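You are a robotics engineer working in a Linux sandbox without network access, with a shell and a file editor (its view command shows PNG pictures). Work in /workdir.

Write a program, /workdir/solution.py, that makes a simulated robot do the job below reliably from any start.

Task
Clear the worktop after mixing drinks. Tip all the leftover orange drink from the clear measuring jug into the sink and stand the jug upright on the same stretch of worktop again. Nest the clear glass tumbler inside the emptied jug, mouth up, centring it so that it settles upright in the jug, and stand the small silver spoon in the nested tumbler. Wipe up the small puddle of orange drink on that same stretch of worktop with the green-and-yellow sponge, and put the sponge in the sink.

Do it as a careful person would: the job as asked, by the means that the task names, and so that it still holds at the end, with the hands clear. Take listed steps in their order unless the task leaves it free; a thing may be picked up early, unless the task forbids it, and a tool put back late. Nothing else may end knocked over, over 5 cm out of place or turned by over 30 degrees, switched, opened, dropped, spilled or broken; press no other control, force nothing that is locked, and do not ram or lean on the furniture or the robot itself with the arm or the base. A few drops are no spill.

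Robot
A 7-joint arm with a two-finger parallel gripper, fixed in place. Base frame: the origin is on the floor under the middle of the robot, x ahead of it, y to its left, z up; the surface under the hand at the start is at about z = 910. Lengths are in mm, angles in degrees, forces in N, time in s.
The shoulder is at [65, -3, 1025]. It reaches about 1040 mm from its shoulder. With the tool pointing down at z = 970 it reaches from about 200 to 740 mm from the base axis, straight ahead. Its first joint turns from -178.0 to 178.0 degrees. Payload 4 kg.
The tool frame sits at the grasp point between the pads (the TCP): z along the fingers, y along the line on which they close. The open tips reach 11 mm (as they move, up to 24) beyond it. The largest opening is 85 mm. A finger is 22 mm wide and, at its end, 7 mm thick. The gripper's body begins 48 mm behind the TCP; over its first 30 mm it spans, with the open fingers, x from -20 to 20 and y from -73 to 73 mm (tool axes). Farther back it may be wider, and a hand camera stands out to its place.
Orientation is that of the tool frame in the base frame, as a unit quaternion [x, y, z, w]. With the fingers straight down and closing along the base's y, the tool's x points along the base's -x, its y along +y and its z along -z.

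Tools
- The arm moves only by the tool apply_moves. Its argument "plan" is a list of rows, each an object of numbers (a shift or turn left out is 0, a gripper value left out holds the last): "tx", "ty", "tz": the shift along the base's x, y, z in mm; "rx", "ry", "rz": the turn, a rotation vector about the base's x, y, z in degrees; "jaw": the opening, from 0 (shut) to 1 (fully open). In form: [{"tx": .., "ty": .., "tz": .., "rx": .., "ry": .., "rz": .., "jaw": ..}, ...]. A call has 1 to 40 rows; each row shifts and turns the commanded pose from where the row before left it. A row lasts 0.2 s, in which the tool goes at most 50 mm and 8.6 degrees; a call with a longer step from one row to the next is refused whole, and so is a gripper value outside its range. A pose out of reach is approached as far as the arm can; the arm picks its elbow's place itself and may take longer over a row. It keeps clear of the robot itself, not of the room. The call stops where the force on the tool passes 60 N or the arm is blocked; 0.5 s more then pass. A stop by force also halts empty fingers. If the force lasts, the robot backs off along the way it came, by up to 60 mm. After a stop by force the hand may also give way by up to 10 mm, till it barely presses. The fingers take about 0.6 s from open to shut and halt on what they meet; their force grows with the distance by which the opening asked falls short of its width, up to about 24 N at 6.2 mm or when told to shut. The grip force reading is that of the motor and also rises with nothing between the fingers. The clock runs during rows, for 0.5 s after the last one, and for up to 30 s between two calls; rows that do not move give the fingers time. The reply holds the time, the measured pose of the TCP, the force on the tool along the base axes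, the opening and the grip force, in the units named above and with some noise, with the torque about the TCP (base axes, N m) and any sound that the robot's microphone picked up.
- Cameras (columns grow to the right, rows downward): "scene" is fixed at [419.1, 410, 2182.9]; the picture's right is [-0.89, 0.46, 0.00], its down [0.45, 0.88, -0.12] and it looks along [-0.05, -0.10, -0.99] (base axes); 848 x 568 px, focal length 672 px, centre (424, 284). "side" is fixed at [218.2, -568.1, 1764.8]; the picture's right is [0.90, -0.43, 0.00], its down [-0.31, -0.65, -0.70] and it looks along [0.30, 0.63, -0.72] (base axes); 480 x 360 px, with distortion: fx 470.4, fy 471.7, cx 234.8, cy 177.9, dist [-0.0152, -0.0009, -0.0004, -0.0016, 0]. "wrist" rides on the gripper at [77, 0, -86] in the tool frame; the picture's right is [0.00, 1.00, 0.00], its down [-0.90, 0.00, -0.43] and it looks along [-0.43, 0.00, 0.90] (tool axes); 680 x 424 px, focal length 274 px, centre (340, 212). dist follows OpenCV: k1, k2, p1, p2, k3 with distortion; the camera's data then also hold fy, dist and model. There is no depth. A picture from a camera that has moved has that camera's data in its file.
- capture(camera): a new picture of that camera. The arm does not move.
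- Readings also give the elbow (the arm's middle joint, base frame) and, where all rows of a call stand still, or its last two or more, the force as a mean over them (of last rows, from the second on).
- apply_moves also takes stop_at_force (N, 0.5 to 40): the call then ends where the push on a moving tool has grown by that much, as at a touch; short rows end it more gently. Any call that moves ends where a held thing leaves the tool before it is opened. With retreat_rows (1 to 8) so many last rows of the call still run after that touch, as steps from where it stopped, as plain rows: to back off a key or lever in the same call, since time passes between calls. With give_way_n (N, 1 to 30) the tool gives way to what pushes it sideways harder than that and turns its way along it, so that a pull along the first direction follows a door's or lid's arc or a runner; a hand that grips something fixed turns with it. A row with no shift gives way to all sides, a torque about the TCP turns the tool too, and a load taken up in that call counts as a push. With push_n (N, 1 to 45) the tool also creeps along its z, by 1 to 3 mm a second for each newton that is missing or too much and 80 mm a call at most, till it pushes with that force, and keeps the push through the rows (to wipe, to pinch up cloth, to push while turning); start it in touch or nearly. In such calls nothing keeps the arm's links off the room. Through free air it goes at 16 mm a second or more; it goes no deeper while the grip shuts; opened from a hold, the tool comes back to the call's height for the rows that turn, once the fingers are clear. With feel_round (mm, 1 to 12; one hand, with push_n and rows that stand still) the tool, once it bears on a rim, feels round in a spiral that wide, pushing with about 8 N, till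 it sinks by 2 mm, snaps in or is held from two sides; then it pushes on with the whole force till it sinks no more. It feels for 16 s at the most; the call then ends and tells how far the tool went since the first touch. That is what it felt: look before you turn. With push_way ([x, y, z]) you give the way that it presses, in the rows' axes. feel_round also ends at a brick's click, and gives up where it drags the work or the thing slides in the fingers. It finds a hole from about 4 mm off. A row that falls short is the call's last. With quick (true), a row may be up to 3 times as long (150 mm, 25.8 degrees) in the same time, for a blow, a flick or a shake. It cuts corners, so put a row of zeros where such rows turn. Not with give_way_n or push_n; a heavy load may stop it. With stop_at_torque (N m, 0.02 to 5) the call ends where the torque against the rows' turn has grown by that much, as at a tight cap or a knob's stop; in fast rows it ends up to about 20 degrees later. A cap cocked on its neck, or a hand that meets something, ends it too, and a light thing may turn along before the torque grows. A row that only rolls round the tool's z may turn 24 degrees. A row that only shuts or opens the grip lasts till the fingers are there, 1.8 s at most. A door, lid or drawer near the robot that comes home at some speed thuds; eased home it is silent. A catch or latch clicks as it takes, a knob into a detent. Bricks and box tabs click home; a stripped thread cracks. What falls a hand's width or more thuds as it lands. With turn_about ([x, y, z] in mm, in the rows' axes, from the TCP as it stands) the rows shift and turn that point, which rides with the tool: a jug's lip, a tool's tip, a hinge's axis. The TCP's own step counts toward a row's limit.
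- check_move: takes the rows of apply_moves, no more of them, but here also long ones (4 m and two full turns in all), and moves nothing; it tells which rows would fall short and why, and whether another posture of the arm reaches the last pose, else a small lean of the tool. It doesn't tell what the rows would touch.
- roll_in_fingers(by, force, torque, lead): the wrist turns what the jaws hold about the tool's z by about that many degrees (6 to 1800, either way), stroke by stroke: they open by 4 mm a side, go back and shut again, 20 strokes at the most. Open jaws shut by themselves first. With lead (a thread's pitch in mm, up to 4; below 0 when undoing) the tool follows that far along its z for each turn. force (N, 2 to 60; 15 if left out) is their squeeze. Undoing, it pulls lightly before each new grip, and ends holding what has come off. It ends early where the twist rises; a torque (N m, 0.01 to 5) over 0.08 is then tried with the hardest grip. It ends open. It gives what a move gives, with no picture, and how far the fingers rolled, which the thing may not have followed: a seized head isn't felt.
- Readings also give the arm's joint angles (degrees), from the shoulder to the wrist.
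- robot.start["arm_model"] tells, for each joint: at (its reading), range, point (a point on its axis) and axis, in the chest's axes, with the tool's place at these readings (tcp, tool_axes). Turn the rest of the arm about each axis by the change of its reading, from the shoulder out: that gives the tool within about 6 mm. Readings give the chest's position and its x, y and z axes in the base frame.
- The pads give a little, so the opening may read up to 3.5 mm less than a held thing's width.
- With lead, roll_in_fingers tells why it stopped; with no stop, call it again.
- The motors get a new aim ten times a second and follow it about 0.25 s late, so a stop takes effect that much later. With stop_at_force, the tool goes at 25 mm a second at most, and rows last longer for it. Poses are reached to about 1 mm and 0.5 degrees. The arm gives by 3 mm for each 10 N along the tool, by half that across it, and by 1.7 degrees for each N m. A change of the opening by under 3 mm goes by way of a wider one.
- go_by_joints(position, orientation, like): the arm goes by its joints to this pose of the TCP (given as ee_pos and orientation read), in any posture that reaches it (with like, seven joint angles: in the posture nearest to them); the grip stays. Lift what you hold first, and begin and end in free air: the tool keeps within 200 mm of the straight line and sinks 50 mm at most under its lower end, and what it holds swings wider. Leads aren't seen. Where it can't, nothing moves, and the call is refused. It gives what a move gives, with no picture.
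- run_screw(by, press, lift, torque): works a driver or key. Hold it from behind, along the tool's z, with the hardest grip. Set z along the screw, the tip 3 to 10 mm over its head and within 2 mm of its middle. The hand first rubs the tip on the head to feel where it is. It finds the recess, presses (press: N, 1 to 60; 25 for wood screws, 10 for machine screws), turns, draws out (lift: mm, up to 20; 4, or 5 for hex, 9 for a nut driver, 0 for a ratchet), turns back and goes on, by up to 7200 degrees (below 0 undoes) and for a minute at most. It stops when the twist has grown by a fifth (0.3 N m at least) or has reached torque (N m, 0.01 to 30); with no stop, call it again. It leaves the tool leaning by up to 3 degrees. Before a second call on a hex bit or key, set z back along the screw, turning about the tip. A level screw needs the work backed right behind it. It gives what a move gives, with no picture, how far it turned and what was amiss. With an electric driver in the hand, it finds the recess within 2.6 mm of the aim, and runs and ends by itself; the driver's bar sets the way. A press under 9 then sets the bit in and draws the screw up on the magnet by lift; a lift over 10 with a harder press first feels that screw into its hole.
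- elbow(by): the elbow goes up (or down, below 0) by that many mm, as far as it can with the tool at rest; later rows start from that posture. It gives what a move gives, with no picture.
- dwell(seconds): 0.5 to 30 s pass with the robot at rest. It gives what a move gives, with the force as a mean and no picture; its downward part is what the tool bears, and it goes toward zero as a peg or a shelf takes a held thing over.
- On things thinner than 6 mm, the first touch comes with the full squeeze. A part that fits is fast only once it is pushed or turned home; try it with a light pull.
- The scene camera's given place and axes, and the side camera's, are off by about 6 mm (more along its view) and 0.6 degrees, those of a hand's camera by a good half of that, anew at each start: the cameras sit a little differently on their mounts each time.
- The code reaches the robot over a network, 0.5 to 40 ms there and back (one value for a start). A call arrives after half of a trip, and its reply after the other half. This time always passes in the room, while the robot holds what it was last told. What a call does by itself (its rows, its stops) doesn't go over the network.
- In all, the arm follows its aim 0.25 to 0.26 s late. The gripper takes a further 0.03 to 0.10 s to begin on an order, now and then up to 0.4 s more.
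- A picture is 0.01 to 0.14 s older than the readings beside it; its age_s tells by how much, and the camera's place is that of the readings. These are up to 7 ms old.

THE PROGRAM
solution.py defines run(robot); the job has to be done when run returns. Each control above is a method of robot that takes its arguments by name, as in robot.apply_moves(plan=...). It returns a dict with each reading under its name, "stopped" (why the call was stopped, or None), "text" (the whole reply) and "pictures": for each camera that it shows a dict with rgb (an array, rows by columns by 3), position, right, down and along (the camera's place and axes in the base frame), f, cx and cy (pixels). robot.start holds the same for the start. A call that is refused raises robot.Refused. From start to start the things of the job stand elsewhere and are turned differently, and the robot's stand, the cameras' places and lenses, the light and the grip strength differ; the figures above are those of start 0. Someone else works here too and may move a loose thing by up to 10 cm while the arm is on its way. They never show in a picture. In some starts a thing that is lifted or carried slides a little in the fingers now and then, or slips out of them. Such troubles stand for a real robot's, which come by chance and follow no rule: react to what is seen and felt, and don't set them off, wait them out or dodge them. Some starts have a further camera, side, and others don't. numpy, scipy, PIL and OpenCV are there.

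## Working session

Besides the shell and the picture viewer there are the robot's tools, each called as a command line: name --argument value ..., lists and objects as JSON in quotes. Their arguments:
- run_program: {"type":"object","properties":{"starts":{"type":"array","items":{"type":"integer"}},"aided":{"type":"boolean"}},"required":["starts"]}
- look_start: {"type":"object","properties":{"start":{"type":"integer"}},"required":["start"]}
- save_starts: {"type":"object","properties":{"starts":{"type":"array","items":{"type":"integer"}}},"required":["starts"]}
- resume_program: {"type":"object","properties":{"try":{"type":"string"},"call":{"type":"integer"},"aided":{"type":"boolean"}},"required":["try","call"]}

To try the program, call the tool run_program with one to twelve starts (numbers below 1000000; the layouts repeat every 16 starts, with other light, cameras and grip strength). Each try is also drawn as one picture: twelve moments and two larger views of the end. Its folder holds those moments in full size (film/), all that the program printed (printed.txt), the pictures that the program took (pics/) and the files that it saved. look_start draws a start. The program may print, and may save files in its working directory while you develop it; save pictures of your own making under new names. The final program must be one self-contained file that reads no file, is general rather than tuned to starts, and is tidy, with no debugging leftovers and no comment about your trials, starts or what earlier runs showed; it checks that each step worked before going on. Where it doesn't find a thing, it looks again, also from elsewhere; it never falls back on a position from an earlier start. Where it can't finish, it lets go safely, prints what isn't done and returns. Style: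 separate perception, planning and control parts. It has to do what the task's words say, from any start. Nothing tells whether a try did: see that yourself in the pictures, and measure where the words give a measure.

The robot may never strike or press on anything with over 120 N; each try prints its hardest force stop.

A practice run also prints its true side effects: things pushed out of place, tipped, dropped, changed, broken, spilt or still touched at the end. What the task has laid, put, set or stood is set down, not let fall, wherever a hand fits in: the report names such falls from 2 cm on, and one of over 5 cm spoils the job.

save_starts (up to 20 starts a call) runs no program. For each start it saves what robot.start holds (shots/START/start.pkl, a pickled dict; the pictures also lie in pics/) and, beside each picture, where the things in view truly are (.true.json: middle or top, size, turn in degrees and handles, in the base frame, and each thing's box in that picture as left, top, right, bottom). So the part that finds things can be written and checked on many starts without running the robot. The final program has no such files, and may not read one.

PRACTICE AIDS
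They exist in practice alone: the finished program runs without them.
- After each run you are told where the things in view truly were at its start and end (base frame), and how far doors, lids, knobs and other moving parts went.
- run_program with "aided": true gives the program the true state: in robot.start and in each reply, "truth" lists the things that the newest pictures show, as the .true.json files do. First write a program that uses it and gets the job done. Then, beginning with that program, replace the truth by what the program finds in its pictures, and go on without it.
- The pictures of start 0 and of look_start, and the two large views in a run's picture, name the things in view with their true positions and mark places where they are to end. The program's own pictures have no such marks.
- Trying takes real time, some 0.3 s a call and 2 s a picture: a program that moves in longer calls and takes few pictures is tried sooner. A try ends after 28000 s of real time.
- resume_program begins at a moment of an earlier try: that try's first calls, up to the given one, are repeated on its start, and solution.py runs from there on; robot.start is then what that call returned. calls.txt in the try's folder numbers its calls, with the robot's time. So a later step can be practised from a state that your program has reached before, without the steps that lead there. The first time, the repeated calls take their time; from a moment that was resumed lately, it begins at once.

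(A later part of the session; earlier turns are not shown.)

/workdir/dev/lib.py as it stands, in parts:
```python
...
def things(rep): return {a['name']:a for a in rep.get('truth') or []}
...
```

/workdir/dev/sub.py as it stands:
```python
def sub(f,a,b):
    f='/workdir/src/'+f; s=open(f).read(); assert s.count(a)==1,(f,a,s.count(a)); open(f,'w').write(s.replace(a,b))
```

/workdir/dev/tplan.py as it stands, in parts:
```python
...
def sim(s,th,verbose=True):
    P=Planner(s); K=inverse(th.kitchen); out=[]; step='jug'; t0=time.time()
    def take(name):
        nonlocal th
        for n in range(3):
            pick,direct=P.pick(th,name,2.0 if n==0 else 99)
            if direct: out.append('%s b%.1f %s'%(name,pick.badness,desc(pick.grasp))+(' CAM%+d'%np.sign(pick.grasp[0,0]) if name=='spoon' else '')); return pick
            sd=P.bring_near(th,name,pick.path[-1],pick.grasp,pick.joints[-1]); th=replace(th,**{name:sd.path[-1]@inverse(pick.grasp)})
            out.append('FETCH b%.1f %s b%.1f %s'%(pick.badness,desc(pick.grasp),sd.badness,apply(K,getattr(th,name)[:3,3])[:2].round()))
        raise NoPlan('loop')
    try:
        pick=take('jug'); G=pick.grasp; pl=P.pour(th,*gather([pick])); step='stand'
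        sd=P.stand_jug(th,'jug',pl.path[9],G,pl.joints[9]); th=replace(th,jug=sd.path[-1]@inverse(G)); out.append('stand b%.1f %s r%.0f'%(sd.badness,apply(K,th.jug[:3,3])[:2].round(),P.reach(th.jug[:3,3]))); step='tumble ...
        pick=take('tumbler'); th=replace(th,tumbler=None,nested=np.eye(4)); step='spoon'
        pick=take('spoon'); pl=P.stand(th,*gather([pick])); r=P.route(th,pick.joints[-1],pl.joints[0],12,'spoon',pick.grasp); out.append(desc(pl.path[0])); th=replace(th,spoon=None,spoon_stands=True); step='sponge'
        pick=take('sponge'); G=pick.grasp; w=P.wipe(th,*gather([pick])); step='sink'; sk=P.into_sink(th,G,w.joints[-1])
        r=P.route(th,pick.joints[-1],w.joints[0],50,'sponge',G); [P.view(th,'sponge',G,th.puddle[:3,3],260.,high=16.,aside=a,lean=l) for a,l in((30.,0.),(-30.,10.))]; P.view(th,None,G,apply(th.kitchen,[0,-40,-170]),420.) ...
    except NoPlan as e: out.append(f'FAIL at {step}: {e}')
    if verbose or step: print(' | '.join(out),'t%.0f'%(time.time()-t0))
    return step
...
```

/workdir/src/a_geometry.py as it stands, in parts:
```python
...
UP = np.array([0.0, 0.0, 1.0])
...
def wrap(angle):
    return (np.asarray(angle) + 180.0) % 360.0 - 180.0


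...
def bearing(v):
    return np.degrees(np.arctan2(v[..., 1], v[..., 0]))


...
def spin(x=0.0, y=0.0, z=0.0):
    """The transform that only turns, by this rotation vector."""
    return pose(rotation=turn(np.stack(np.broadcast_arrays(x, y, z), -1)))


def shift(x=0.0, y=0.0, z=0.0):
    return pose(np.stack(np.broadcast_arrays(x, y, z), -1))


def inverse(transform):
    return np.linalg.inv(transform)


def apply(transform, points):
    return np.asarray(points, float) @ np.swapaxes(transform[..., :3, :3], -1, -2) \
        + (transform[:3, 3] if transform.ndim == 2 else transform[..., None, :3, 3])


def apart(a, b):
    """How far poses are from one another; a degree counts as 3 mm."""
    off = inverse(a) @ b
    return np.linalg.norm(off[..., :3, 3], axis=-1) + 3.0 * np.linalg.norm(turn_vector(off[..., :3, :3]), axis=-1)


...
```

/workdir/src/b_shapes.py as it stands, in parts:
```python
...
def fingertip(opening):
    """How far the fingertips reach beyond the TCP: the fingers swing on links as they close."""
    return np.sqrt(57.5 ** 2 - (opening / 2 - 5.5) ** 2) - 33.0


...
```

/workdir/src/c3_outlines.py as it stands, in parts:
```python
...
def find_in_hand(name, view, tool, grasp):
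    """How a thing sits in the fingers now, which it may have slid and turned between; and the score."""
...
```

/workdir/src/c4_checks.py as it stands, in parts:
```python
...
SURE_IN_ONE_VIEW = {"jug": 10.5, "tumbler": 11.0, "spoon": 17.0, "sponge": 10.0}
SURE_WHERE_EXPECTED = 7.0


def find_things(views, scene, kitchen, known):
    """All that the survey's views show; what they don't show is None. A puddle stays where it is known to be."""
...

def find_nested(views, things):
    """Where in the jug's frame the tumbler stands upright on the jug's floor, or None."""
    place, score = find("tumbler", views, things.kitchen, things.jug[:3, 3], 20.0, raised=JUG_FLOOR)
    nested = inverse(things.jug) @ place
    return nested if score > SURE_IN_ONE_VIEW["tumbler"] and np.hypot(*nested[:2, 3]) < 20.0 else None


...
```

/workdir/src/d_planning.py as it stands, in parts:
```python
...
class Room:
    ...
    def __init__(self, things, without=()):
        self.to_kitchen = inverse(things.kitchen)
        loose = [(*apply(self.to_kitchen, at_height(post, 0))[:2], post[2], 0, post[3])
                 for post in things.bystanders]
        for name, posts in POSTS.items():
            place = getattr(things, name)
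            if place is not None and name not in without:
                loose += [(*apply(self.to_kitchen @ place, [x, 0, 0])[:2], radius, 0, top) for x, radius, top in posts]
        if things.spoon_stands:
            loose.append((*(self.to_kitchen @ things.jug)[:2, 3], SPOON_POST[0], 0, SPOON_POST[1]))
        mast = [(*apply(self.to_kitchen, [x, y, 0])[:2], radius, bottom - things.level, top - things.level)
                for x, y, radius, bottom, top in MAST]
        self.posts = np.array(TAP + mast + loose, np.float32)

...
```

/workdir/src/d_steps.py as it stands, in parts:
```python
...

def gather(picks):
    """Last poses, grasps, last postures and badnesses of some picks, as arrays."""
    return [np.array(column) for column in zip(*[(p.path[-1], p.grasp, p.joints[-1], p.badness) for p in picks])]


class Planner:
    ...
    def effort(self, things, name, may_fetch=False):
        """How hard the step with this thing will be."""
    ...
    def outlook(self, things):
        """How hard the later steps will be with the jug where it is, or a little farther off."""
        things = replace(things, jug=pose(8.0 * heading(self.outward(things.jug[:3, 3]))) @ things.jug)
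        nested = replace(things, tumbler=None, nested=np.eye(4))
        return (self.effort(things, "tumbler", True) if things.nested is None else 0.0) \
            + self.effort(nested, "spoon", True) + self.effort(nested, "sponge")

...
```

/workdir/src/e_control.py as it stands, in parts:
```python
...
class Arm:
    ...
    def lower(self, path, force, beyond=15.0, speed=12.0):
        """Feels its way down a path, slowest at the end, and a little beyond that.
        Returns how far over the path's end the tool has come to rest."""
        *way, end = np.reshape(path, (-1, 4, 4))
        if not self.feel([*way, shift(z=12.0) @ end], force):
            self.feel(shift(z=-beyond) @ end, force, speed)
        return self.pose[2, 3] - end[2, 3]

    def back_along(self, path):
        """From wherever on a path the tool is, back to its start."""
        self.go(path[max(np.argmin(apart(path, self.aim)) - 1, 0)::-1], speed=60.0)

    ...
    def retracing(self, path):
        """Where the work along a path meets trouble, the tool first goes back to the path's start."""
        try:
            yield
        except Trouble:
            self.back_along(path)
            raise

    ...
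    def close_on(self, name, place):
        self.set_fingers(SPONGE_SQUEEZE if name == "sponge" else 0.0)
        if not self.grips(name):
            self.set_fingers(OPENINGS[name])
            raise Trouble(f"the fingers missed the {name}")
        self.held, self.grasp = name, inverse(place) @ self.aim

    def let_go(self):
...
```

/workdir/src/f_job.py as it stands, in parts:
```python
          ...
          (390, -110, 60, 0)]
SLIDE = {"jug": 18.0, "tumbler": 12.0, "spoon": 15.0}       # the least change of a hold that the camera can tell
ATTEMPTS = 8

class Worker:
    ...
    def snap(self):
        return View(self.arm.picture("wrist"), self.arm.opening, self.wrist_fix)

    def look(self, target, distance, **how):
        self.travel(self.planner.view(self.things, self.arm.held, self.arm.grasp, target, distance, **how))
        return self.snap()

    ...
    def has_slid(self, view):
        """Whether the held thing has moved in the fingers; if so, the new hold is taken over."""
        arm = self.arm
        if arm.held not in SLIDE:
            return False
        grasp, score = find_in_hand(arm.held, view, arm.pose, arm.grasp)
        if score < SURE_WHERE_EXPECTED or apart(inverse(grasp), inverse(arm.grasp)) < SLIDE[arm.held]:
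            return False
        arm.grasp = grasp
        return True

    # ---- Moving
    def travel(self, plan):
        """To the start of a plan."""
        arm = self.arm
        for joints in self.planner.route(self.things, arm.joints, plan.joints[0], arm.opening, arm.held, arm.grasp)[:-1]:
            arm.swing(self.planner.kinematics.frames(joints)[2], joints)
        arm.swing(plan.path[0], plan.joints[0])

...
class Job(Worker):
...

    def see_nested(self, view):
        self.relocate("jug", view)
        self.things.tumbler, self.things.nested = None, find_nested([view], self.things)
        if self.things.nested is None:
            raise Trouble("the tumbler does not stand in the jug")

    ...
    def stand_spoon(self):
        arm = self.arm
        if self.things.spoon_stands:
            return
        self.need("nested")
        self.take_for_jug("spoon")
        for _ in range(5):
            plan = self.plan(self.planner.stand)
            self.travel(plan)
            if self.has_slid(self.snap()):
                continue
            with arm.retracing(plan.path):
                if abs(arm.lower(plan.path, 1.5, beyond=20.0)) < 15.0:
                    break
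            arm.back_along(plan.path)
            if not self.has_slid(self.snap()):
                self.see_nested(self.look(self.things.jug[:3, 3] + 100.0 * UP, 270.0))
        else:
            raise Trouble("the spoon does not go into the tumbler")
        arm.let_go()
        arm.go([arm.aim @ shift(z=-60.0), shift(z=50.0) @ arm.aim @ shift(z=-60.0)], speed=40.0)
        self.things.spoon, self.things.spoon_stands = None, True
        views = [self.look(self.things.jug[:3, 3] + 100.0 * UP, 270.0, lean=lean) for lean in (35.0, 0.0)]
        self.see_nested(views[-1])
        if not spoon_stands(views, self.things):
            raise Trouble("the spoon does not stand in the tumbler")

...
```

```bash
cd /workdir && python3 - <<'EOF'
import sys; sys.path.insert(0,'dev')
from sub import sub
sub('d_steps.py','''def gather(picks):''','''def squared(grasp):
    """The grasp of a straight-sided thing once the closing fingers have turned it square to them, and centred it."""
    x, y, _ = apply(grasp, [0.0, 0.0, fingertip(0.0)])
    return shift(x) @ spin(z=-wrap(2.0 * bearing(grasp[:3, 1]) - 180.0) / 2.0) @ shift(-x, -y) @ grasp


def gather(picks):''')
sub('e_control.py','''        self.held, self.grasp = name, inverse(place) @ self.aim
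''','''        grasp = inverse(place) @ self.aim
        self.held, self.grasp = name, squared(grasp) if name in ("spoon", "sponge") else grasp
''')
sub('d_planning.py','''        if things.spoon_stands:
''','''        if things.nested is not None and things.spoon is None:
''')
sub('d_steps.py','self.effort(nested, "sponge")','self.effort(replace(nested, spoon=None), "sponge")')
sub('f_job.py','''SLIDE = {"jug": 18.0, "tumbler": 12.0, "spoon": 15.0}       # the least change of a hold that the camera can tell
''','')
sub('f_job.py','''        if arm.held not in SLIDE:
            return False
        grasp, score = find_in_hand(arm.held, view, arm.pose, arm.grasp)
        if score < SURE_WHERE_EXPECTED or apart(inverse(grasp), inverse(arm.grasp)) < SLIDE[arm.held]:
            return False
        arm.grasp = grasp
        return True
''','''        grasp = changed_hold(arm.held, view, arm.pose, arm.grasp)
        if grasp is not None:
            arm.grasp = grasp
        return grasp is not None
''')
sub('c4_checks.py','''SURE_WHERE_EXPECTED = 7.0
''','''SURE_WHERE_EXPECTED = 7.0
# For a thing in the fingers: the least score, and the least change of its hold that the camera can tell.
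SURE_IN_HAND = {"jug": (7.0, 20.0), "tumbler": (7.0, 12.0), "spoon": (5.3, 20.0)}
''')
sub('c4_checks.py','''def find_nested(views''','''def changed_hold(name, view, tool, grasp):
    """The new grasp, if the view shows that the thing has slid in the fingers; or None."""
    if name not in SURE_IN_HAND:
        return None
    (found, score), (least_score, least_change) = find_in_hand(name, view, tool, grasp), SURE_IN_HAND[name]
    return found if score > least_score and apart(inverse(found), inverse(grasp)) > least_change else None


def find_nested(views''')
sub('f_job.py','''            plan = self.plan(self.planner.stand)
            self.travel(plan)
            if self.has_slid(self.snap()):
                continue
            with arm.retracing(plan.path):
                if abs(arm.lower(plan.path, 1.5, beyond=20.0)) < 15.0:
                    break
            arm.back_along(plan.path)
            if not self.has_slid(self.snap()):
                self.see_nested(self.look(self.things.jug[:3, 3] + 100.0 * UP, 270.0))
        else:''','''            self.see_nested(self.look_at_jug(high=14.0, aside=25.0))
            plan = self.plan(self.planner.stand)
            self.travel(plan)
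            if self.has_slid(self.snap()):
                continue
            with arm.retracing(plan.path):
                if -9.0 < arm.lower(plan.path, 1.5, beyond=14.0) < 15.0:
                    break
            arm.back_along(plan.path)
        else:''')
sub('f_job.py','''[self.look(self.things.jug[:3, 3] + 100.0 * UP, 270.0, lean=lean) for lean in (35.0, 0.0)]''','''[self.look_at_jug(lean=lean) for lean in (35.0, 0.0)]''')
sub('f_job.py','''    def see_nested(self, view):''','''    def look_at_jug(self, **how):
        return self.look(self.things.jug[:3, 3] + 100.0 * UP, 270.0, **how)

    def see_nested(self, view):''')
sub('c4_checks.py','> 5.8','> 6.0')
EOF
sed -i "s/^EXTRA=.*/EXTRA=()/" dev/x/spy.py
sed -i "s/pl=P.stand(th,\*gather(\[pick\])); r=P.route(th,pick.joints\[-1\],pl.joints\[0\],12,'spoon',pick.grasp)/pl=P.stand(th,*gather([replace(pick,grasp=squared(pick.grasp))])); vw=P.view(th,'spoon',pick.grasp,th.jug[:3,3]+100*UP,270.,high=14.,aside=25.); P.route(th,pick.joints[-1],vw.joints[0],12,'spoon',pick.grasp); r=P.route(th,vw.joints[0],pl.joints[0],12,'spoon',pick.grasp)/" dev/tplan.py
timeout 560 python3 dev/tplan.py 2>&1 | tail -40 | cut -c1-220; dev/build.sh dev
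```

```text
0 jug b0.6 t30 | stand b1.7 [ 708. -146.] r579 | tumbler b0.5 t0 | spoon b0.2 t10 CAM+1 | t60 | sponge b0.0 t0 t1
1 jug b0.8 t30 | stand b1.1 [ 588. -206.] r464 | tumbler b0.4 t0 | spoon b0.2 t10 CAM+1 | t60 | sponge b0.3 t20 t2
2 jug b0.8 t15 | stand b1.3 [ 628. -186.] r463 | tumbler b0.0 t0 | spoon b0.8 t10 CAM-1 | t60 | sponge b0.2 t20 t3
3 jug b0.7 t15 | stand b0.8 [ 668. -166.] r525 | tumbler b0.0 t0 | spoon b0.3 t20 CAM+1 | t50 | sponge b0.0 t0 t1
4 jug b1.0 t30 | stand b4.1 [368.  34.] r544 | tumbler b0.3 t10 | FETCH b0.4 t10 b0.6 [ 628. -246.] | spoon b0.3 t10 CAM+1 | t60 | sponge b0.0 t0 t2
5 jug b0.9 t30 | stand b3.5 [ 588. -166.] r534 | tumbler b0.3 t10 | FETCH b0.3 t7 b0.8 [ 388. -246.] | spoon b0.2 t10 CAM+1 | t60 | sponge b0.0 t0 t2
6 jug b0.4 t15 | stand b4.0 [ 708. -206.] r573 | FETCH b0.3 t20 b0.7 [348. -66.] | tumbler b0.5 t0 | spoon b0.8 t11 CAM+1 | t61 | sponge b0.7 t40 t3
7 jug b0.6 t30 | stand b7.0 [548. -86.] r580 | tumbler b0.5 t0 | FETCH b0.9 t7 b0.9 [ 428. -246.] | spoon b0.3 t10 CAM+1 | t60 | sponge b0.9 t30 t3
8 jug b0.9 t30 | stand b2.5 [ 588. -206.] r524 | FETCH b0.6 t37 b0.2 [328. -86.] | tumbler b0.0 t0 | spoon b0.3 t20 CAM+1 | t50 | sponge b0.0 t0 t3
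9 jug b0.7 t40 | stand b3.2 [ 788. -206.] r603 | FETCH b0.3 t20 b0.5 [ 548. -206.] | tumbler b0.5 t0 | spoon b0.2 t10 CAM+1 | t60 | sponge b0.0 t0 t5
10 jug b1.3 t30 | stand b2.1 [ 648. -226.] r520 | tumbler b0.1 t0 | spoon b1.4 t24 CAM+1 | t51 | sponge b0.1 t10 t3
11 jug b0.5 t30 | stand b0.7 [ 588. -206.] r477 | tumbler b0.0 t0 | spoon b0.2 t10 CAM+1 | t60 | sponge b0.1 t10 t2
12 jug b0.7 t30 | stand b1.4 [ 568. -206.] r456 | tumbler b0.1 t0 | spoon b0.2 t10 CAM+1 | t60 | sponge b0.2 t20 t2
13 jug b0.7 t4 | stand b0.7 [ 608. -146.] r513 | tumbler b0.0 t0 | spoon b0.2 t10 CAM+1 | t60 | sponge b0.2 t20 t2
14 jug b1.1 t30 | stand b2.8 [ 588. -106.] r576 | FETCH b0.5 t30 b0.8 [ 488. -226.] | tumbler b0.5 t0 | spoon b0.2 t10 CAM+1 | t60 | sponge b0.0 t0 t4
15 jug b1.3 t15 | stand b3.1 [348.  14.] r567 | FETCH b0.3 t20 b0.8 [ 488. -186.] | tumbler b0.5 t0 | spoon b0.2 t10 CAM+1 | t60 | sponge b0.6 t0 t4
built dev
```

run_program --starts '[47,48,49,50,51,52,53,54,55,56,57,58]' --aided true

```text
start 47: the program ran to its end; ended at 385 s after 176 calls; force stops 0; side effects: none; picture: runs/015_start47/film.png
truly, at the start (base frame, mm): sponge middle [558.0, -321.0, 926.0]; sink bowl inside top [593.0, 200.0, 740.0], turned -90.0 degrees; measuring jug middle [522.0, -519.0, 982.0], turned -79.0 degrees; sink bowl middle [595.0, 200.0, 752.0], turned -90.0 degrees; right sink unit worktop top [588.0, -448.0, 910.0], turned -90.0 degrees; tumbler middle [680.0, -404.0, 956.0], turned -155.0 degrees; spoon middle [324.0, -440.0, 919.0], turned 86.0 degrees; tap spout middle [750.0, 200.0, 1182.0], turned to 0.0 degrees (shut 0.0, open 60.0)
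truly, at the end (base frame, mm): sponge middle [556.0, 88.0, 756.0]; sink bowl inside top [593.0, 200.0, 740.0], turned -90.0 degrees; measuring jug middle [615.0, -166.0, 982.0], turned -83.0 degrees; sink bowl middle [595.0, 200.0, 752.0], turned -90.0 degrees; right sink unit worktop top [588.0, -448.0, 910.0], turned -90.0 degrees; tumbler middle [615.0, -154.0, 960.0], turned -163.0 degrees; spoon middle [629.0, -166.0, 1008.0], turned 134.0 degrees; tap spout middle [750.0, 200.0, 1182.0], turned to 0.0 degrees (shut 0.0, open 60.0); tap lever middle [828.0, 140.0, 982.0], turned to -0.0 degrees (shut 0.0, open 40.0); plug middle [822.0, 390.0, 926.0], turned -90.0 degrees
truly, parts that move: tap spout turns from 0 (shut) to 60 (open) degrees: 0 at the start, 0 to 0 on the way, 0 at the end; sink unit cupboard drawer slides from 0 (shut) to 475 (open) mm: 0 at the start, 0 to 0 on the way, 0 at the end; tap lever turns from 0 (shut) to 40 (open) degrees: -0 at the start, -0 to -0 on the way, -0 at the end; right sink unit sink cupboard door turns from 0 (shut) to 94 (open) degrees: 0 at the start, 0 to 0 on the way, 0 at the end
undone [] clock 385.1 real 985

start 48: the program ran to its end; ended at 312 s after 142 calls; force stops 0; side effects: none; picture: runs/015_start48/film.png
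truly, at the start (base frame, mm): sponge middle [521.0, 322.0, 926.0]; sink bowl inside top [243.0, 596.0, 740.0], turned -45.0 degrees; measuring jug middle [771.0, 85.0, 982.0], turned -111.0 degrees; sink bowl middle [244.0, 597.0, 752.0], turned -45.0 degrees; right sink unit worktop top [697.0, 135.0, 910.0], turned -45.0 degrees; tumbler middle [582.0, 115.0, 956.0], turned 133.0 degrees; spoon middle [520.0, -40.0, 919.0], turned -50.0 degrees; tap spout middle [354.0, 707.0, 1182.0], turned to 0.0 degrees (shut 0.0, open 60.0)
truly, at the end (base frame, mm): sponge middle [295.0, 492.0, 756.0]; sink bowl inside top [243.0, 596.0, 740.0], turned -45.0 degrees; measuring jug middle [657.0, -38.0, 982.0], turned -93.0 degrees; sink bowl middle [244.0, 597.0, 752.0], turned -45.0 degrees; right sink unit worktop top [697.0, 135.0, 910.0], turned -45.0 degrees; tumbler middle [657.0, -21.0, 960.0], turned 129.0 degrees; spoon middle [668.0, -40.0, 1006.0], turned 118.0 degrees; tap spout middle [354.0, 707.0, 1182.0], turned to 0.0 degrees (shut 0.0, open 60.0); tap lever middle [451.0, 720.0, 982.0], turned to -0.0 degrees (shut 0.0, open 40.0); plug middle [270.0, 892.0, 926.0], turned -45.0 degrees
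truly, parts that move: tap spout turns from 0 (shut) to 60 (open) degrees: 0 at the start, 0 to 0 on the way, 0 at the end; sink unit cupboard drawer slides from 0 (shut) to 475 (open) mm: 0 at the start, 0 to 0 on the way, 0 at the end; tap lever turns from 0 (shut) to 40 (open) degrees: -0 at the start, -0 to -0 on the way, -0 at the end; right sink unit sink cupboard door turns from 0 (shut) to 94 (open) degrees: 0 at the start, 0 to 0 on the way, 0 at the end
undone [] clock 311.8 real 822

start 49: the program ran to its end; ended at 307 s after 140 calls; force stops 0; side effects: none; picture: runs/015_start49/film.png
truly, at the start (base frame, mm): sponge middle [670.0, 450.0, 926.0]; sink bowl inside top [243.0, 667.0, 740.0], turned -45.0 degrees; measuring jug middle [773.0, 265.0, 982.0], turned -45.0 degrees; sink bowl middle [244.0, 668.0, 752.0], turned -45.0 degrees; tumbler middle [646.0, 214.0, 956.0], turned 125.0 degrees; spoon middle [688.0, 77.0, 919.0], turned 61.0 degrees; tap spout middle [354.0, 778.0, 1182.0], turned to 0.0 degrees (shut 0.0, open 60.0)
truly, at the end (base frame, mm): sponge middle [294.0, 561.0, 756.0]; sink bowl inside top [243.0, 667.0, 740.0], turned -45.0 degrees; measuring jug middle [531.0, 100.0, 982.0], turned -73.0 degrees; sink bowl middle [244.0, 668.0, 752.0], turned -45.0 degrees; right sink unit worktop top [697.0, 205.0, 910.0], turned -45.0 degrees; tumbler middle [524.0, 113.0, 960.0], turned 115.0 degrees; spoon middle [539.0, 98.0, 1006.0], turned 135.0 degrees; tap spout middle [354.0, 778.0, 1182.0], turned to 0.0 degrees (shut 0.0, open 60.0); tap lever middle [451.0, 791.0, 982.0], turned to -0.0 degrees (shut 0.0, open 40.0); plug middle [270.0, 963.0, 926.0], turned -45.0 degrees
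truly, parts that move: tap spout turns from 0 (shut) to 60 (open) degrees: 0 at the start, 0 to 0 on the way, 0 at the end; tap lever turns from 0 (shut) to 40 (open) degrees: -0 at the start, -0 to -0 on the way, -0 at the end
undone [] clock 306.6 real 850

start 50: the program ran to its end; ended at 307 s after 136 calls; force stops 0; side effects: none; picture: runs/015_start50/film.png
truly, at the start (base frame, mm): sponge middle [616.0, 421.0, 926.0]; sink bowl inside top [207.0, 631.0, 740.0], turned -45.0 degrees; measuring jug middle [682.0, 110.0, 982.0], turned 17.0 degrees; sink bowl middle [208.0, 633.0, 752.0], turned -45.0 degrees; right sink unit worktop top [661.0, 170.0, 910.0], turned -45.0 degrees; tumbler middle [549.0, 222.0, 956.0], turned 170.0 degrees; spoon middle [569.0, -64.0, 919.0], turned -177.0 degrees; tap spout middle [318.0, 743.0, 1182.0], turned to 0.0 degrees (shut 0.0, open 60.0)
truly, at the end (base frame, mm): sponge middle [260.0, 528.0, 756.0]; sink bowl inside top [207.0, 631.0, 740.0], turned -45.0 degrees; measuring jug middle [509.0, 69.0, 982.0], turned 128.0 degrees; sink bowl middle [208.0, 633.0, 752.0], turned -45.0 degrees; right sink unit worktop top [661.0, 170.0, 910.0], turned -45.0 degrees; tumbler middle [519.0, 56.0, 960.0], turned 166.0 degrees; spoon middle [521.0, 77.0, 1006.0], turned -92.0 degrees; tap spout middle [318.0, 743.0, 1182.0], turned to 0.0 degrees (shut 0.0, open 60.0); tap lever middle [416.0, 755.0, 982.0], turned to -0.0 degrees (shut 0.0, open 40.0); plug middle [235.0, 928.0, 926.0], turned -45.0 degrees
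truly, parts that move: tap spout turns from 0 (shut) to 60 (open) degrees: 0 at the start, 0 to 0 on the way, 0 at the end; sink unit cupboard drawer slides from 0 (shut) to 475 (open) mm: 0 at the start, 0 to 0 on the way, 0 at the end; tap lever turns from 0 (shut) to 40 (open) degrees: -0 at the start, -0 to -0 on the way, -0 at the end; right sink unit sink cupboard door turns from 0 (shut) to 94 (open) degrees: 0 at the start, 0 to 0 on the way, 0 at the end
undone [] clock 306.7 real 881

start 51: the program ran to its end; ended at 423 s after 183 calls; force stops 0; side effects: none; picture: runs/015_start51/film.png
truly, at the start (base frame, mm): sponge middle [653.0, -104.0, 926.0]; sink bowl inside top [543.0, 250.0, 740.0], turned -90.0 degrees; measuring jug middle [555.0, -404.0, 982.0], turned -1.0 degrees; sink bowl middle [545.0, 250.0, 752.0], turned -90.0 degrees; right sink unit worktop top [538.0, -398.0, 910.0], turned -90.0 degrees; tumbler middle [429.0, -264.0, 956.0], turned -161.0 degrees; spoon middle [431.0, -682.0, 919.0], turned -51.0 degrees
truly, at the end (base frame, mm): sponge middle [505.0, 139.0, 756.0]; sink bowl inside top [543.0, 250.0, 740.0], turned -90.0 degrees; measuring jug middle [368.0, -415.0, 982.0], turned 0.0 degrees; sink bowl middle [545.0, 250.0, 752.0], turned -90.0 degrees; right sink unit worktop top [538.0, -398.0, 910.0], turned -90.0 degrees; tumbler middle [353.0, -414.0, 960.0], turned -157.0 degrees; spoon middle [371.0, -425.0, 1006.0], turned 151.0 degrees; tap spout middle [700.0, 250.0, 1182.0], turned to 0.0 degrees (shut 0.0, open 60.0); tap lever middle [778.0, 190.0, 982.0], turned to -0.0 degrees (shut 0.0, open 40.0); plug middle [772.0, 440.0, 926.0], turned -90.0 degrees
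truly, parts that move: sink unit cupboard drawer slides from 0 (shut) to 475 (open) mm: 0 at the start, 0 to 0 on the way, 0 at the end; tap spout turns from 0 (shut) to 60 (open) degrees: 0 at the start, 0 to 0 on the way, 0 at the end; tap lever turns from 0 (shut) to 40 (open) degrees: -0 at the start, -0 to -0 on the way, -0 at the end; right sink unit sink cupboard door turns from 0 (shut) to 94 (open) degrees: 0 at the start, 0 to 0 on the way, 0 at the end
Trouble: nothing within reach
undone [] clock 423.0 real 995

start 52: the program ran to its end; ended at 190 s after 149 calls; force stops 0; side effects: sponge was laid on the spill, not wiped over it; picture: runs/015_start52/film.png
truly, at the start (base frame, mm): sponge middle [399.0, -347.0, 926.0]; sink bowl inside top [543.0, 200.0, 740.0], turned -90.0 degrees; measuring jug middle [606.0, -542.0, 982.0], turned 9.0 degrees; sink bowl middle [545.0, 200.0, 752.0], turned -90.0 degrees; right sink unit worktop top [538.0, -448.0, 910.0], turned -90.0 degrees; tumbler middle [620.0, -344.0, 956.0], turned 129.0 degrees; spoon middle [391.0, -611.0, 919.0], turned 82.0 degrees; tap spout middle [700.0, 200.0, 1182.0], turned to 0.0 degrees (shut 0.0, open 60.0)
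truly, at the end (base frame, mm): sponge middle [399.0, -347.0, 926.0]; sink bowl inside top [543.0, 200.0, 740.0], turned -90.0 degrees; measuring jug middle [606.0, -542.0, 982.0], turned 9.0 degrees; sink bowl middle [545.0, 200.0, 752.0], turned -90.0 degrees; right sink unit worktop top [538.0, -448.0, 910.0], turned -90.0 degrees; tumbler middle [620.0, -344.0, 956.0], turned 129.0 degrees; spoon middle [391.0, -611.0, 919.0], turned 82.0 degrees; wooden spoon middle [748.0, -520.0, 918.0], turned -90.0 degrees; funnel middle [548.0, -727.0, 972.0], turned -90.0 degrees
truly, parts that move: tap spout turns from 0 (shut) to 60 (open) degrees: 0 at the start, 0 to 0 on the way, 0 at the end; tap lever turns from 0 (shut) to 40 (open) degrees: -0 at the start, -0 to -0 on the way, -0 at the end
Trouble: nothing within reach
Trouble: nothing within reach
Trouble: nothing within reach
Trouble: nothing within reach
Trouble: nothing within reach
Trouble: nothing within reach
Trouble: nothing within reach
Trouble: nothing within reach
Trouble: nothing within reach
Trouble: nothing within reach
Trouble: nothing within reach
Trouble: nothing within reach
Trouble: nothing within reach
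Trouble: nothing within reach
Trouble: nothing within reach
Trouble: nothing within reach
undone ['tip the drink into the sink', 'stand the jug on the worktop', 'nest the tumbler in the jug', 'stand the spoon in the tumbler', 'wipe up the puddle', 'put the sponge in the sink'] clock 189.6 real 361

start 53: the program ran to its end; ended at 141 s after 93 calls; force stops 0; side effects: sponge was laid on the spill, not wiped over it; picture: runs/015_start53/film.png
truly, at the start (base frame, mm): sponge middle [565.0, -242.0, 926.0]; sink bowl inside top [593.0, 200.0, 740.0], turned -90.0 degrees; measuring jug middle [598.0, -503.0, 982.0], turned -1.0 degrees; sink bowl middle [595.0, 200.0, 752.0], turned -90.0 degrees; right sink unit worktop top [588.0, -448.0, 910.0], turned -90.0 degrees; tumbler middle [634.0, -364.0, 956.0], turned -170.0 degrees; spoon middle [397.0, -599.0, 919.0], turned 155.0 degrees
truly, at the end (base frame, mm): sponge middle [565.0, -242.0, 926.0]; sink bowl inside top [593.0, 200.0, 740.0], turned -90.0 degrees; measuring jug middle [598.0, -503.0, 982.0], turned -1.0 degrees; sink bowl middle [595.0, 200.0, 752.0], turned -90.0 degrees; right sink unit worktop top [588.0, -448.0, 910.0], turned -90.0 degrees; tumbler middle [634.0, -364.0, 956.0], turned -170.0 degrees; spoon middle [397.0, -599.0, 919.0], turned 155.0 degrees
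Trouble: the hand cannot get at the jug
Trouble: nothing within reach
Trouble: nothing within reach
Trouble: nothing within reach
Trouble: nothing within reach
Trouble: nothing within reach
Trouble: nothing within reach
Trouble: nothing within reach
Trouble: nothing within reach
Trouble: nothing within reach
Trouble: nothing within reach
Trouble: nothing within reach
Trouble: nothing within reach
Trouble: nothing within reach
Trouble: nothing within reach
Trouble: nothing within reach
undone ['tip the drink into the sink', 'stand the jug on the worktop', 'nest the tumbler in the jug', 'stand the spoon in the tumbler', 'wipe up the puddle', 'put the sponge in the sink'] clock 140.7 real 345

start 54: the program ran to its end; ended at 416 s after 192 calls; force stops 0; side effects: none; picture: runs/015_start54/film.png
truly, at the start (base frame, mm): sponge middle [815.0, 455.0, 926.0]; sink bowl inside top [278.0, 632.0, 740.0], turned -45.0 degrees; measuring jug middle [758.0, 152.0, 982.0], turned 90.0 degrees; sink bowl middle [279.0, 633.0, 752.0], turned -45.0 degrees; right sink unit worktop top [732.0, 170.0, 910.0], turned -45.0 degrees; tumbler middle [595.0, 471.0, 956.0], turned 2.0 degrees; spoon middle [486.0, 101.0, 919.0], turned -153.0 degrees
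truly, at the end (base frame, mm): sponge middle [332.0, 527.0, 756.0]; sink bowl inside top [278.0, 632.0, 740.0], turned -45.0 degrees; measuring jug middle [635.0, -3.0, 982.0], turned 85.0 degrees; sink bowl middle [279.0, 633.0, 752.0], turned -45.0 degrees; right sink unit worktop top [732.0, 170.0, 910.0], turned -45.0 degrees; tumbler middle [633.0, -21.0, 960.0], turned -2.0 degrees; spoon middle [644.0, -3.0, 1006.0], turned -121.0 degrees; tap spout middle [389.0, 743.0, 1182.0], turned to 0.0 degrees (shut 0.0, open 60.0); tap lever middle [486.0, 756.0, 982.0], turned to -0.0 degrees (shut 0.0, open 40.0); plug middle [305.0, 928.0, 926.0], turned -45.0 degrees
truly, parts that move: tap spout turns from 0 (shut) to 60 (open) degrees: 0 at the start, 0 to 0 on the way, 0 at the end; sink unit cupboard drawer slides from 0 (shut) to 475 (open) mm: 0 at the start, 0 to 0 on the way, 0 at the end; tap lever turns from 0 (shut) to 40 (open) degrees: -0 at the start, -0 to -0 on the way, -0 at the end
Trouble: the jug slipped out of the fingers
undone [] clock 416.3 real 1015

start 55: the program ran to its end; ended at 408 s after 176 calls; force stops 0; side effects: none; picture: runs/015_start55/film.png
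truly, at the start (base frame, mm): sponge middle [895.0, -196.0, 926.0]; sink bowl inside top [643.0, 250.0, 740.0], turned -90.0 degrees; measuring jug middle [706.0, -402.0, 982.0], turned 104.0 degrees; sink bowl middle [644.0, 250.0, 752.0], turned -90.0 degrees; right sink unit worktop top [638.0, -397.0, 910.0], turned -90.0 degrees; tumbler middle [645.0, -175.0, 956.0], turned 166.0 degrees; spoon middle [444.0, -352.0, 919.0], turned 145.0 degrees
truly, at the end (base frame, mm): sponge middle [643.0, 140.0, 756.0]; sink bowl inside top [643.0, 250.0, 740.0], turned -90.0 degrees; measuring jug middle [605.0, -303.0, 982.0], turned 89.0 degrees; sink bowl middle [644.0, 250.0, 752.0], turned -90.0 degrees; right sink unit worktop top [638.0, -397.0, 910.0], turned -90.0 degrees; tumbler middle [606.0, -319.0, 960.0], turned 146.0 degrees; spoon middle [624.0, -327.0, 1007.0], turned 152.0 degrees; tap spout middle [800.0, 250.0, 1182.0], turned to 0.0 degrees (shut 0.0, open 60.0); tap lever middle [878.0, 190.0, 982.0], turned to -0.0 degrees (shut 0.0, open 40.0); plug middle [872.0, 440.0, 926.0], turned -90.0 degrees
truly, parts that move: tap spout turns from 0 (shut) to 60 (open) degrees: 0 at the start, 0 to 0 on the way, 0 at the end; sink unit cupboard drawer slides from 0 (shut) to 475 (open) mm: 0 at the start, 0 to 0 on the way, 0 at the end; tap lever turns from 0 (shut) to 40 (open) degrees: -0 at the start, -0 to -0 on the way, -0 at the end
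Trouble: the jug slipped out of the fingers
undone [] clock 408.1 real 1004

start 56: the program ran to its end; ended at 338 s after 159 calls; force stops 0; side effects: none; picture: runs/015_start56/film.png
truly, at the start (base frame, mm): sponge middle [630.0, 216.0, 926.0]; sink bowl inside top [313.0, 596.0, 740.0], turned -45.0 degrees; measuring jug middle [794.0, 156.0, 982.0], turned -60.0 degrees; sink bowl middle [314.0, 597.0, 752.0], turned -45.0 degrees; right sink unit worktop top [768.0, 135.0, 910.0], turned -45.0 degrees; tumbler middle [779.0, 452.0, 956.0], turned -157.0 degrees; spoon middle [745.0, -204.0, 919.0], turned -84.0 degrees
truly, at the end (base frame, mm): sponge middle [363.0, 491.0, 756.0]; sink bowl inside top [313.0, 596.0, 740.0], turned -45.0 degrees; measuring jug middle [606.0, 3.0, 982.0], turned -56.0 degrees; sink bowl middle [314.0, 597.0, 752.0], turned -45.0 degrees; right sink unit worktop top [768.0, 135.0, 910.0], turned -45.0 degrees; tumbler middle [599.0, 17.0, 960.0], turned -154.0 degrees; spoon middle [616.0, 5.0, 1007.0], turned 149.0 degrees; tap spout middle [424.0, 707.0, 1182.0], turned to 0.0 degrees (shut 0.0, open 60.0); tap lever middle [522.0, 720.0, 982.0], turned to -0.0 degrees (shut 0.0, open 40.0); plug middle [341.0, 892.0, 926.0], turned -45.0 degrees
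truly, parts that move: sink unit cupboard drawer slides from 0 (shut) to 475 (open) mm: 0 at the start, 0 to 0 on the way, 0 at the end; tap spout turns from 0 (shut) to 60 (open) degrees: 0 at the start, 0 to 0 on the way, 0 at the end; tap lever turns from 0 (shut) to 40 (open) degrees: -0 at the start, -0 to -0 on the way, -0 at the end; right sink unit sink cupboard door turns from 0 (shut) to 94 (open) degrees: 0 at the start, 0 to 0 on the way, 0 at the end
undone [] clock 337.6 real 855

start 57: the program ran to its end; ended at 358 s after 163 calls; force stops 0; side effects: none; picture: runs/015_start57/film.png
truly, at the start (base frame, mm): sponge middle [542.0, 350.0, 926.0]; sink bowl inside top [243.0, 596.0, 740.0], turned -45.0 degrees; measuring jug middle [779.0, 152.0, 982.0], turned -83.0 degrees; sink bowl middle [244.0, 597.0, 752.0], turned -45.0 degrees; right sink unit worktop top [697.0, 135.0, 910.0], turned -45.0 degrees; tumbler middle [718.0, 352.0, 956.0], turned -52.0 degrees; spoon middle [597.0, 34.0, 919.0], turned -115.0 degrees; tap spout middle [354.0, 707.0, 1182.0], turned to 0.0 degrees (shut 0.0, open 60.0)
truly, at the end (base frame, mm): sponge middle [296.0, 494.0, 756.0]; sink bowl inside top [243.0, 596.0, 740.0], turned -45.0 degrees; measuring jug middle [661.0, -124.0, 982.0], turned -69.0 degrees; sink bowl middle [244.0, 597.0, 752.0], turned -45.0 degrees; right sink unit worktop top [697.0, 135.0, 910.0], turned -45.0 degrees; tumbler middle [657.0, -115.0, 960.0], turned -41.0 degrees; spoon middle [672.0, -100.0, 1006.0], turned -134.0 degrees; tap spout middle [354.0, 707.0, 1182.0], turned to 0.0 degrees (shut 0.0, open 60.0); tap lever middle [451.0, 720.0, 982.0], turned to -0.0 degrees (shut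 0.0, open 40.0); plug middle [270.0, 892.0, 926.0], turned -45.0 degrees
truly, parts that move: tap spout turns from 0 (shut) to 60 (open) degrees: 0 at the start, 0 to 0 on the way, 0 at the end; sink unit cupboard drawer slides from 0 (shut) to 475 (open) mm: 0 at the start, 0 to 0 on the way, 0 at the end; tap lever turns from 0 (shut) to 40 (open) degrees: -0 at the start, -0 to -0 on the way, -0 at the end; right sink unit sink cupboard door turns from 0 (shut) to 94 (open) degrees: 0 at the start, 0 to 0 on the way, 0 at the end
undone [] clock 358.0 real 917

start 58: the program ran to its end; ended at 486 s after 221 calls; force stops 0; side effects: none; picture: runs/015_start58/film.png
truly, at the start (base frame, mm): sponge middle [663.0, 288.0, 926.0]; sink bowl inside top [278.0, 561.0, 740.0], turned -45.0 degrees; measuring jug middle [795.0, 145.0, 982.0], turned -45.0 degrees; sink bowl middle [279.0, 562.0, 752.0], turned -45.0 degrees; right sink unit worktop top [732.0, 99.0, 910.0], turned -45.0 degrees; tumbler middle [660.0, 74.0, 956.0], turned 69.0 degrees; spoon middle [824.0, -204.0, 919.0], turned -82.0 degrees; tap spout middle [389.0, 672.0, 1182.0], turned to 0.0 degrees (shut 0.0, open 60.0)
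truly, at the end (base frame, mm): sponge middle [328.0, 458.0, 756.0]; sink bowl inside top [278.0, 561.0, 740.0], turned -45.0 degrees; measuring jug middle [580.0, -74.0, 982.0], turned -64.0 degrees; sink bowl middle [279.0, 562.0, 752.0], turned -45.0 degrees; right sink unit worktop top [732.0, 99.0, 910.0], turned -45.0 degrees; tumbler middle [572.0, -60.0, 960.0], turned 76.0 degrees; spoon middle [587.0, -77.0, 1007.0], turned 151.0 degrees; tap spout middle [389.0, 672.0, 1182.0], turned to 0.0 degrees (shut 0.0, open 60.0); tap lever middle [486.0, 685.0, 982.0], turned to -0.0 degrees (shut 0.0, open 40.0); plug middle [305.0, 857.0, 926.0], turned -45.0 degrees
truly, parts that move: tap spout turns from 0 (shut) to 60 (open) degrees: 0 at the start, 0 to 0 on the way, 0 at the end; tap lever turns from 0 (shut) to 40 (open) degrees: -0 at the start, -0 to -0 on the way, -0 at the end; sink unit cupboard drawer slides from 0 (shut) to 475 (open) mm: 0 at the start, 0 to 0 on the way, 0 at the end
Trouble: the spoon is not where it was
Trouble: the fingers missed the spoon
undone [] clock 485.6 real 1102
```

```bash
cd /workdir; ls; ls runs | tail -15; wc -l src/*.py; timeout 100 python3 dev/digest.py 51 52 53 58 | cut -c1-220 | head -80
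```

```text
__pycache__
dev
pics
runs
shots
solution.py
src
start0
view
014_start45
014_start46
014_start47
015_start47
015_start48
015_start49
015_start50
015_start51
015_start52
015_start53
015_start54
015_start55
015_start56
015_start57
015_start58
  100 src/a_geometry.py
   62 src/b_shapes.py
  228 src/c1_views.py
  170 src/c2_worktop.py
  211 src/c3_outlines.py
   92 src/c4_checks.py
  216 src/d_planning.py
  355 src/d_steps.py
  134 src/e_control.py
  335 src/f_job.py
 1903 total
== 51
   32 !!! Trouble: nothing within reach
   183 !!! undone [] clock 423.0 real 995
   jugn6 40 33 | tumblern6 25 21 | spoonn6 33 29 | spongen6 23!(-2,-3,13°) 24 | jugn1 15 13 16 16 15 12 14 18 16 12 | Hjug 14/9 14/20 15/12 11/5 11/7 8/5 9/15 | drink_left 0.017 | tumblern1 16 17 18 19 19 | Htumbler 20/4
== 52
   13 !!! Trouble: nothing within reach
   22 !!! Trouble: nothing within reach
   31 !!! Trouble: nothing within reach
   40 !!! Trouble: nothing within reach
   49 !!! Trouble: nothing within reach
   58 !!! Trouble: nothing within reach
   67 !!! Trouble: nothing within reach
   76 !!! Trouble: nothing within reach
   85 !!! Trouble: nothing within reach
   94 !!! Trouble: nothing within reach
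   103 !!! Trouble: nothing within reach
   112 !!! Trouble: nothing within reach
   121 !!! Trouble: nothing within reach
   130 !!! Trouble: nothing within reach
   139 !!! Trouble: nothing within reach
   148 !!! Trouble: nothing within reach
   149 !!! undone ['tip the drink into the sink', 'stand the jug on the worktop', 'nest the tumbler in the jug', 'stand the spoon in the tumbler', 'wipe up the puddle', 'put the sponge in the sink'] clock 189.6 real 361
   
== 53
   15 !!! Trouble: the hand cannot get at the jug
   22 !!! Trouble: nothing within reach
   27 !!! Trouble: nothing within reach
   32 !!! Trouble: nothing within reach
   37 !!! Trouble: nothing within reach
   42 !!! Trouble: nothing within reach
   47 !!! Trouble: nothing within reach
   52 !!! Trouble: nothing within reach
   57 !!! Trouble: nothing within reach
   62 !!! Trouble: nothing within reach
   67 !!! Trouble: nothing within reach
   72 !!! Trouble: nothing within reach
   77 !!! Trouble: nothing within reach
   82 !!! Trouble: nothing within reach
   87 !!! Trouble: nothing within reach
   92 !!! Trouble: nothing within reach
   93 !!! undone ['tip the drink into the sink', 'stand the jug on the worktop', 'nest the tumbler in the jug', 'stand the spoon in the tumbler', 'wipe up the puddle', 'put the sponge in the sink'] clock 140.7 real 345
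   jugn6 27 | tumblern6 28 | spoonn6 30 | spongen6 27
== 58
   73 MOVED spoon [824.0, -204.0, 919.0] -> [824.0, -113.0, 919.0] yaw -82.0 -81.0 tilt 0
   76 !!! Trouble: the spoon is not where it was
   103 MOVED spoon [824.0, -113.0, 919.0] -> [815.0, -115.0, 919.0] yaw -81.0 -98.0 tilt 16
   108 !!! Trouble: the fingers missed the spoon
   133 MOVED spoon [817.0, -116.0, 919.0] -> [811.0, -114.0, 924.0] yaw -98.0 -98.0 tilt 73
   172 MOVED spoon [582.0, -70.0, 1016.0] -> [587.0, -77.0, 1007.0] yaw 171.0 151.0 tilt 60
   221 !!! undone [] clock 485.6 real 1102
   jugn6 40 22 24 | tumblern6 39 22 26 21 32 | spoonn6 33 32!(3,-5,3°) 44 | spongen6 28 31 29 | jugn1 16 15 15 13 15 16 13 | Hjug 16/10 18/10 14/14 15/11 | drink_left 0.032 | tumblern1 15 10 19 23 22 | Htumbler 21/5 24/4
```

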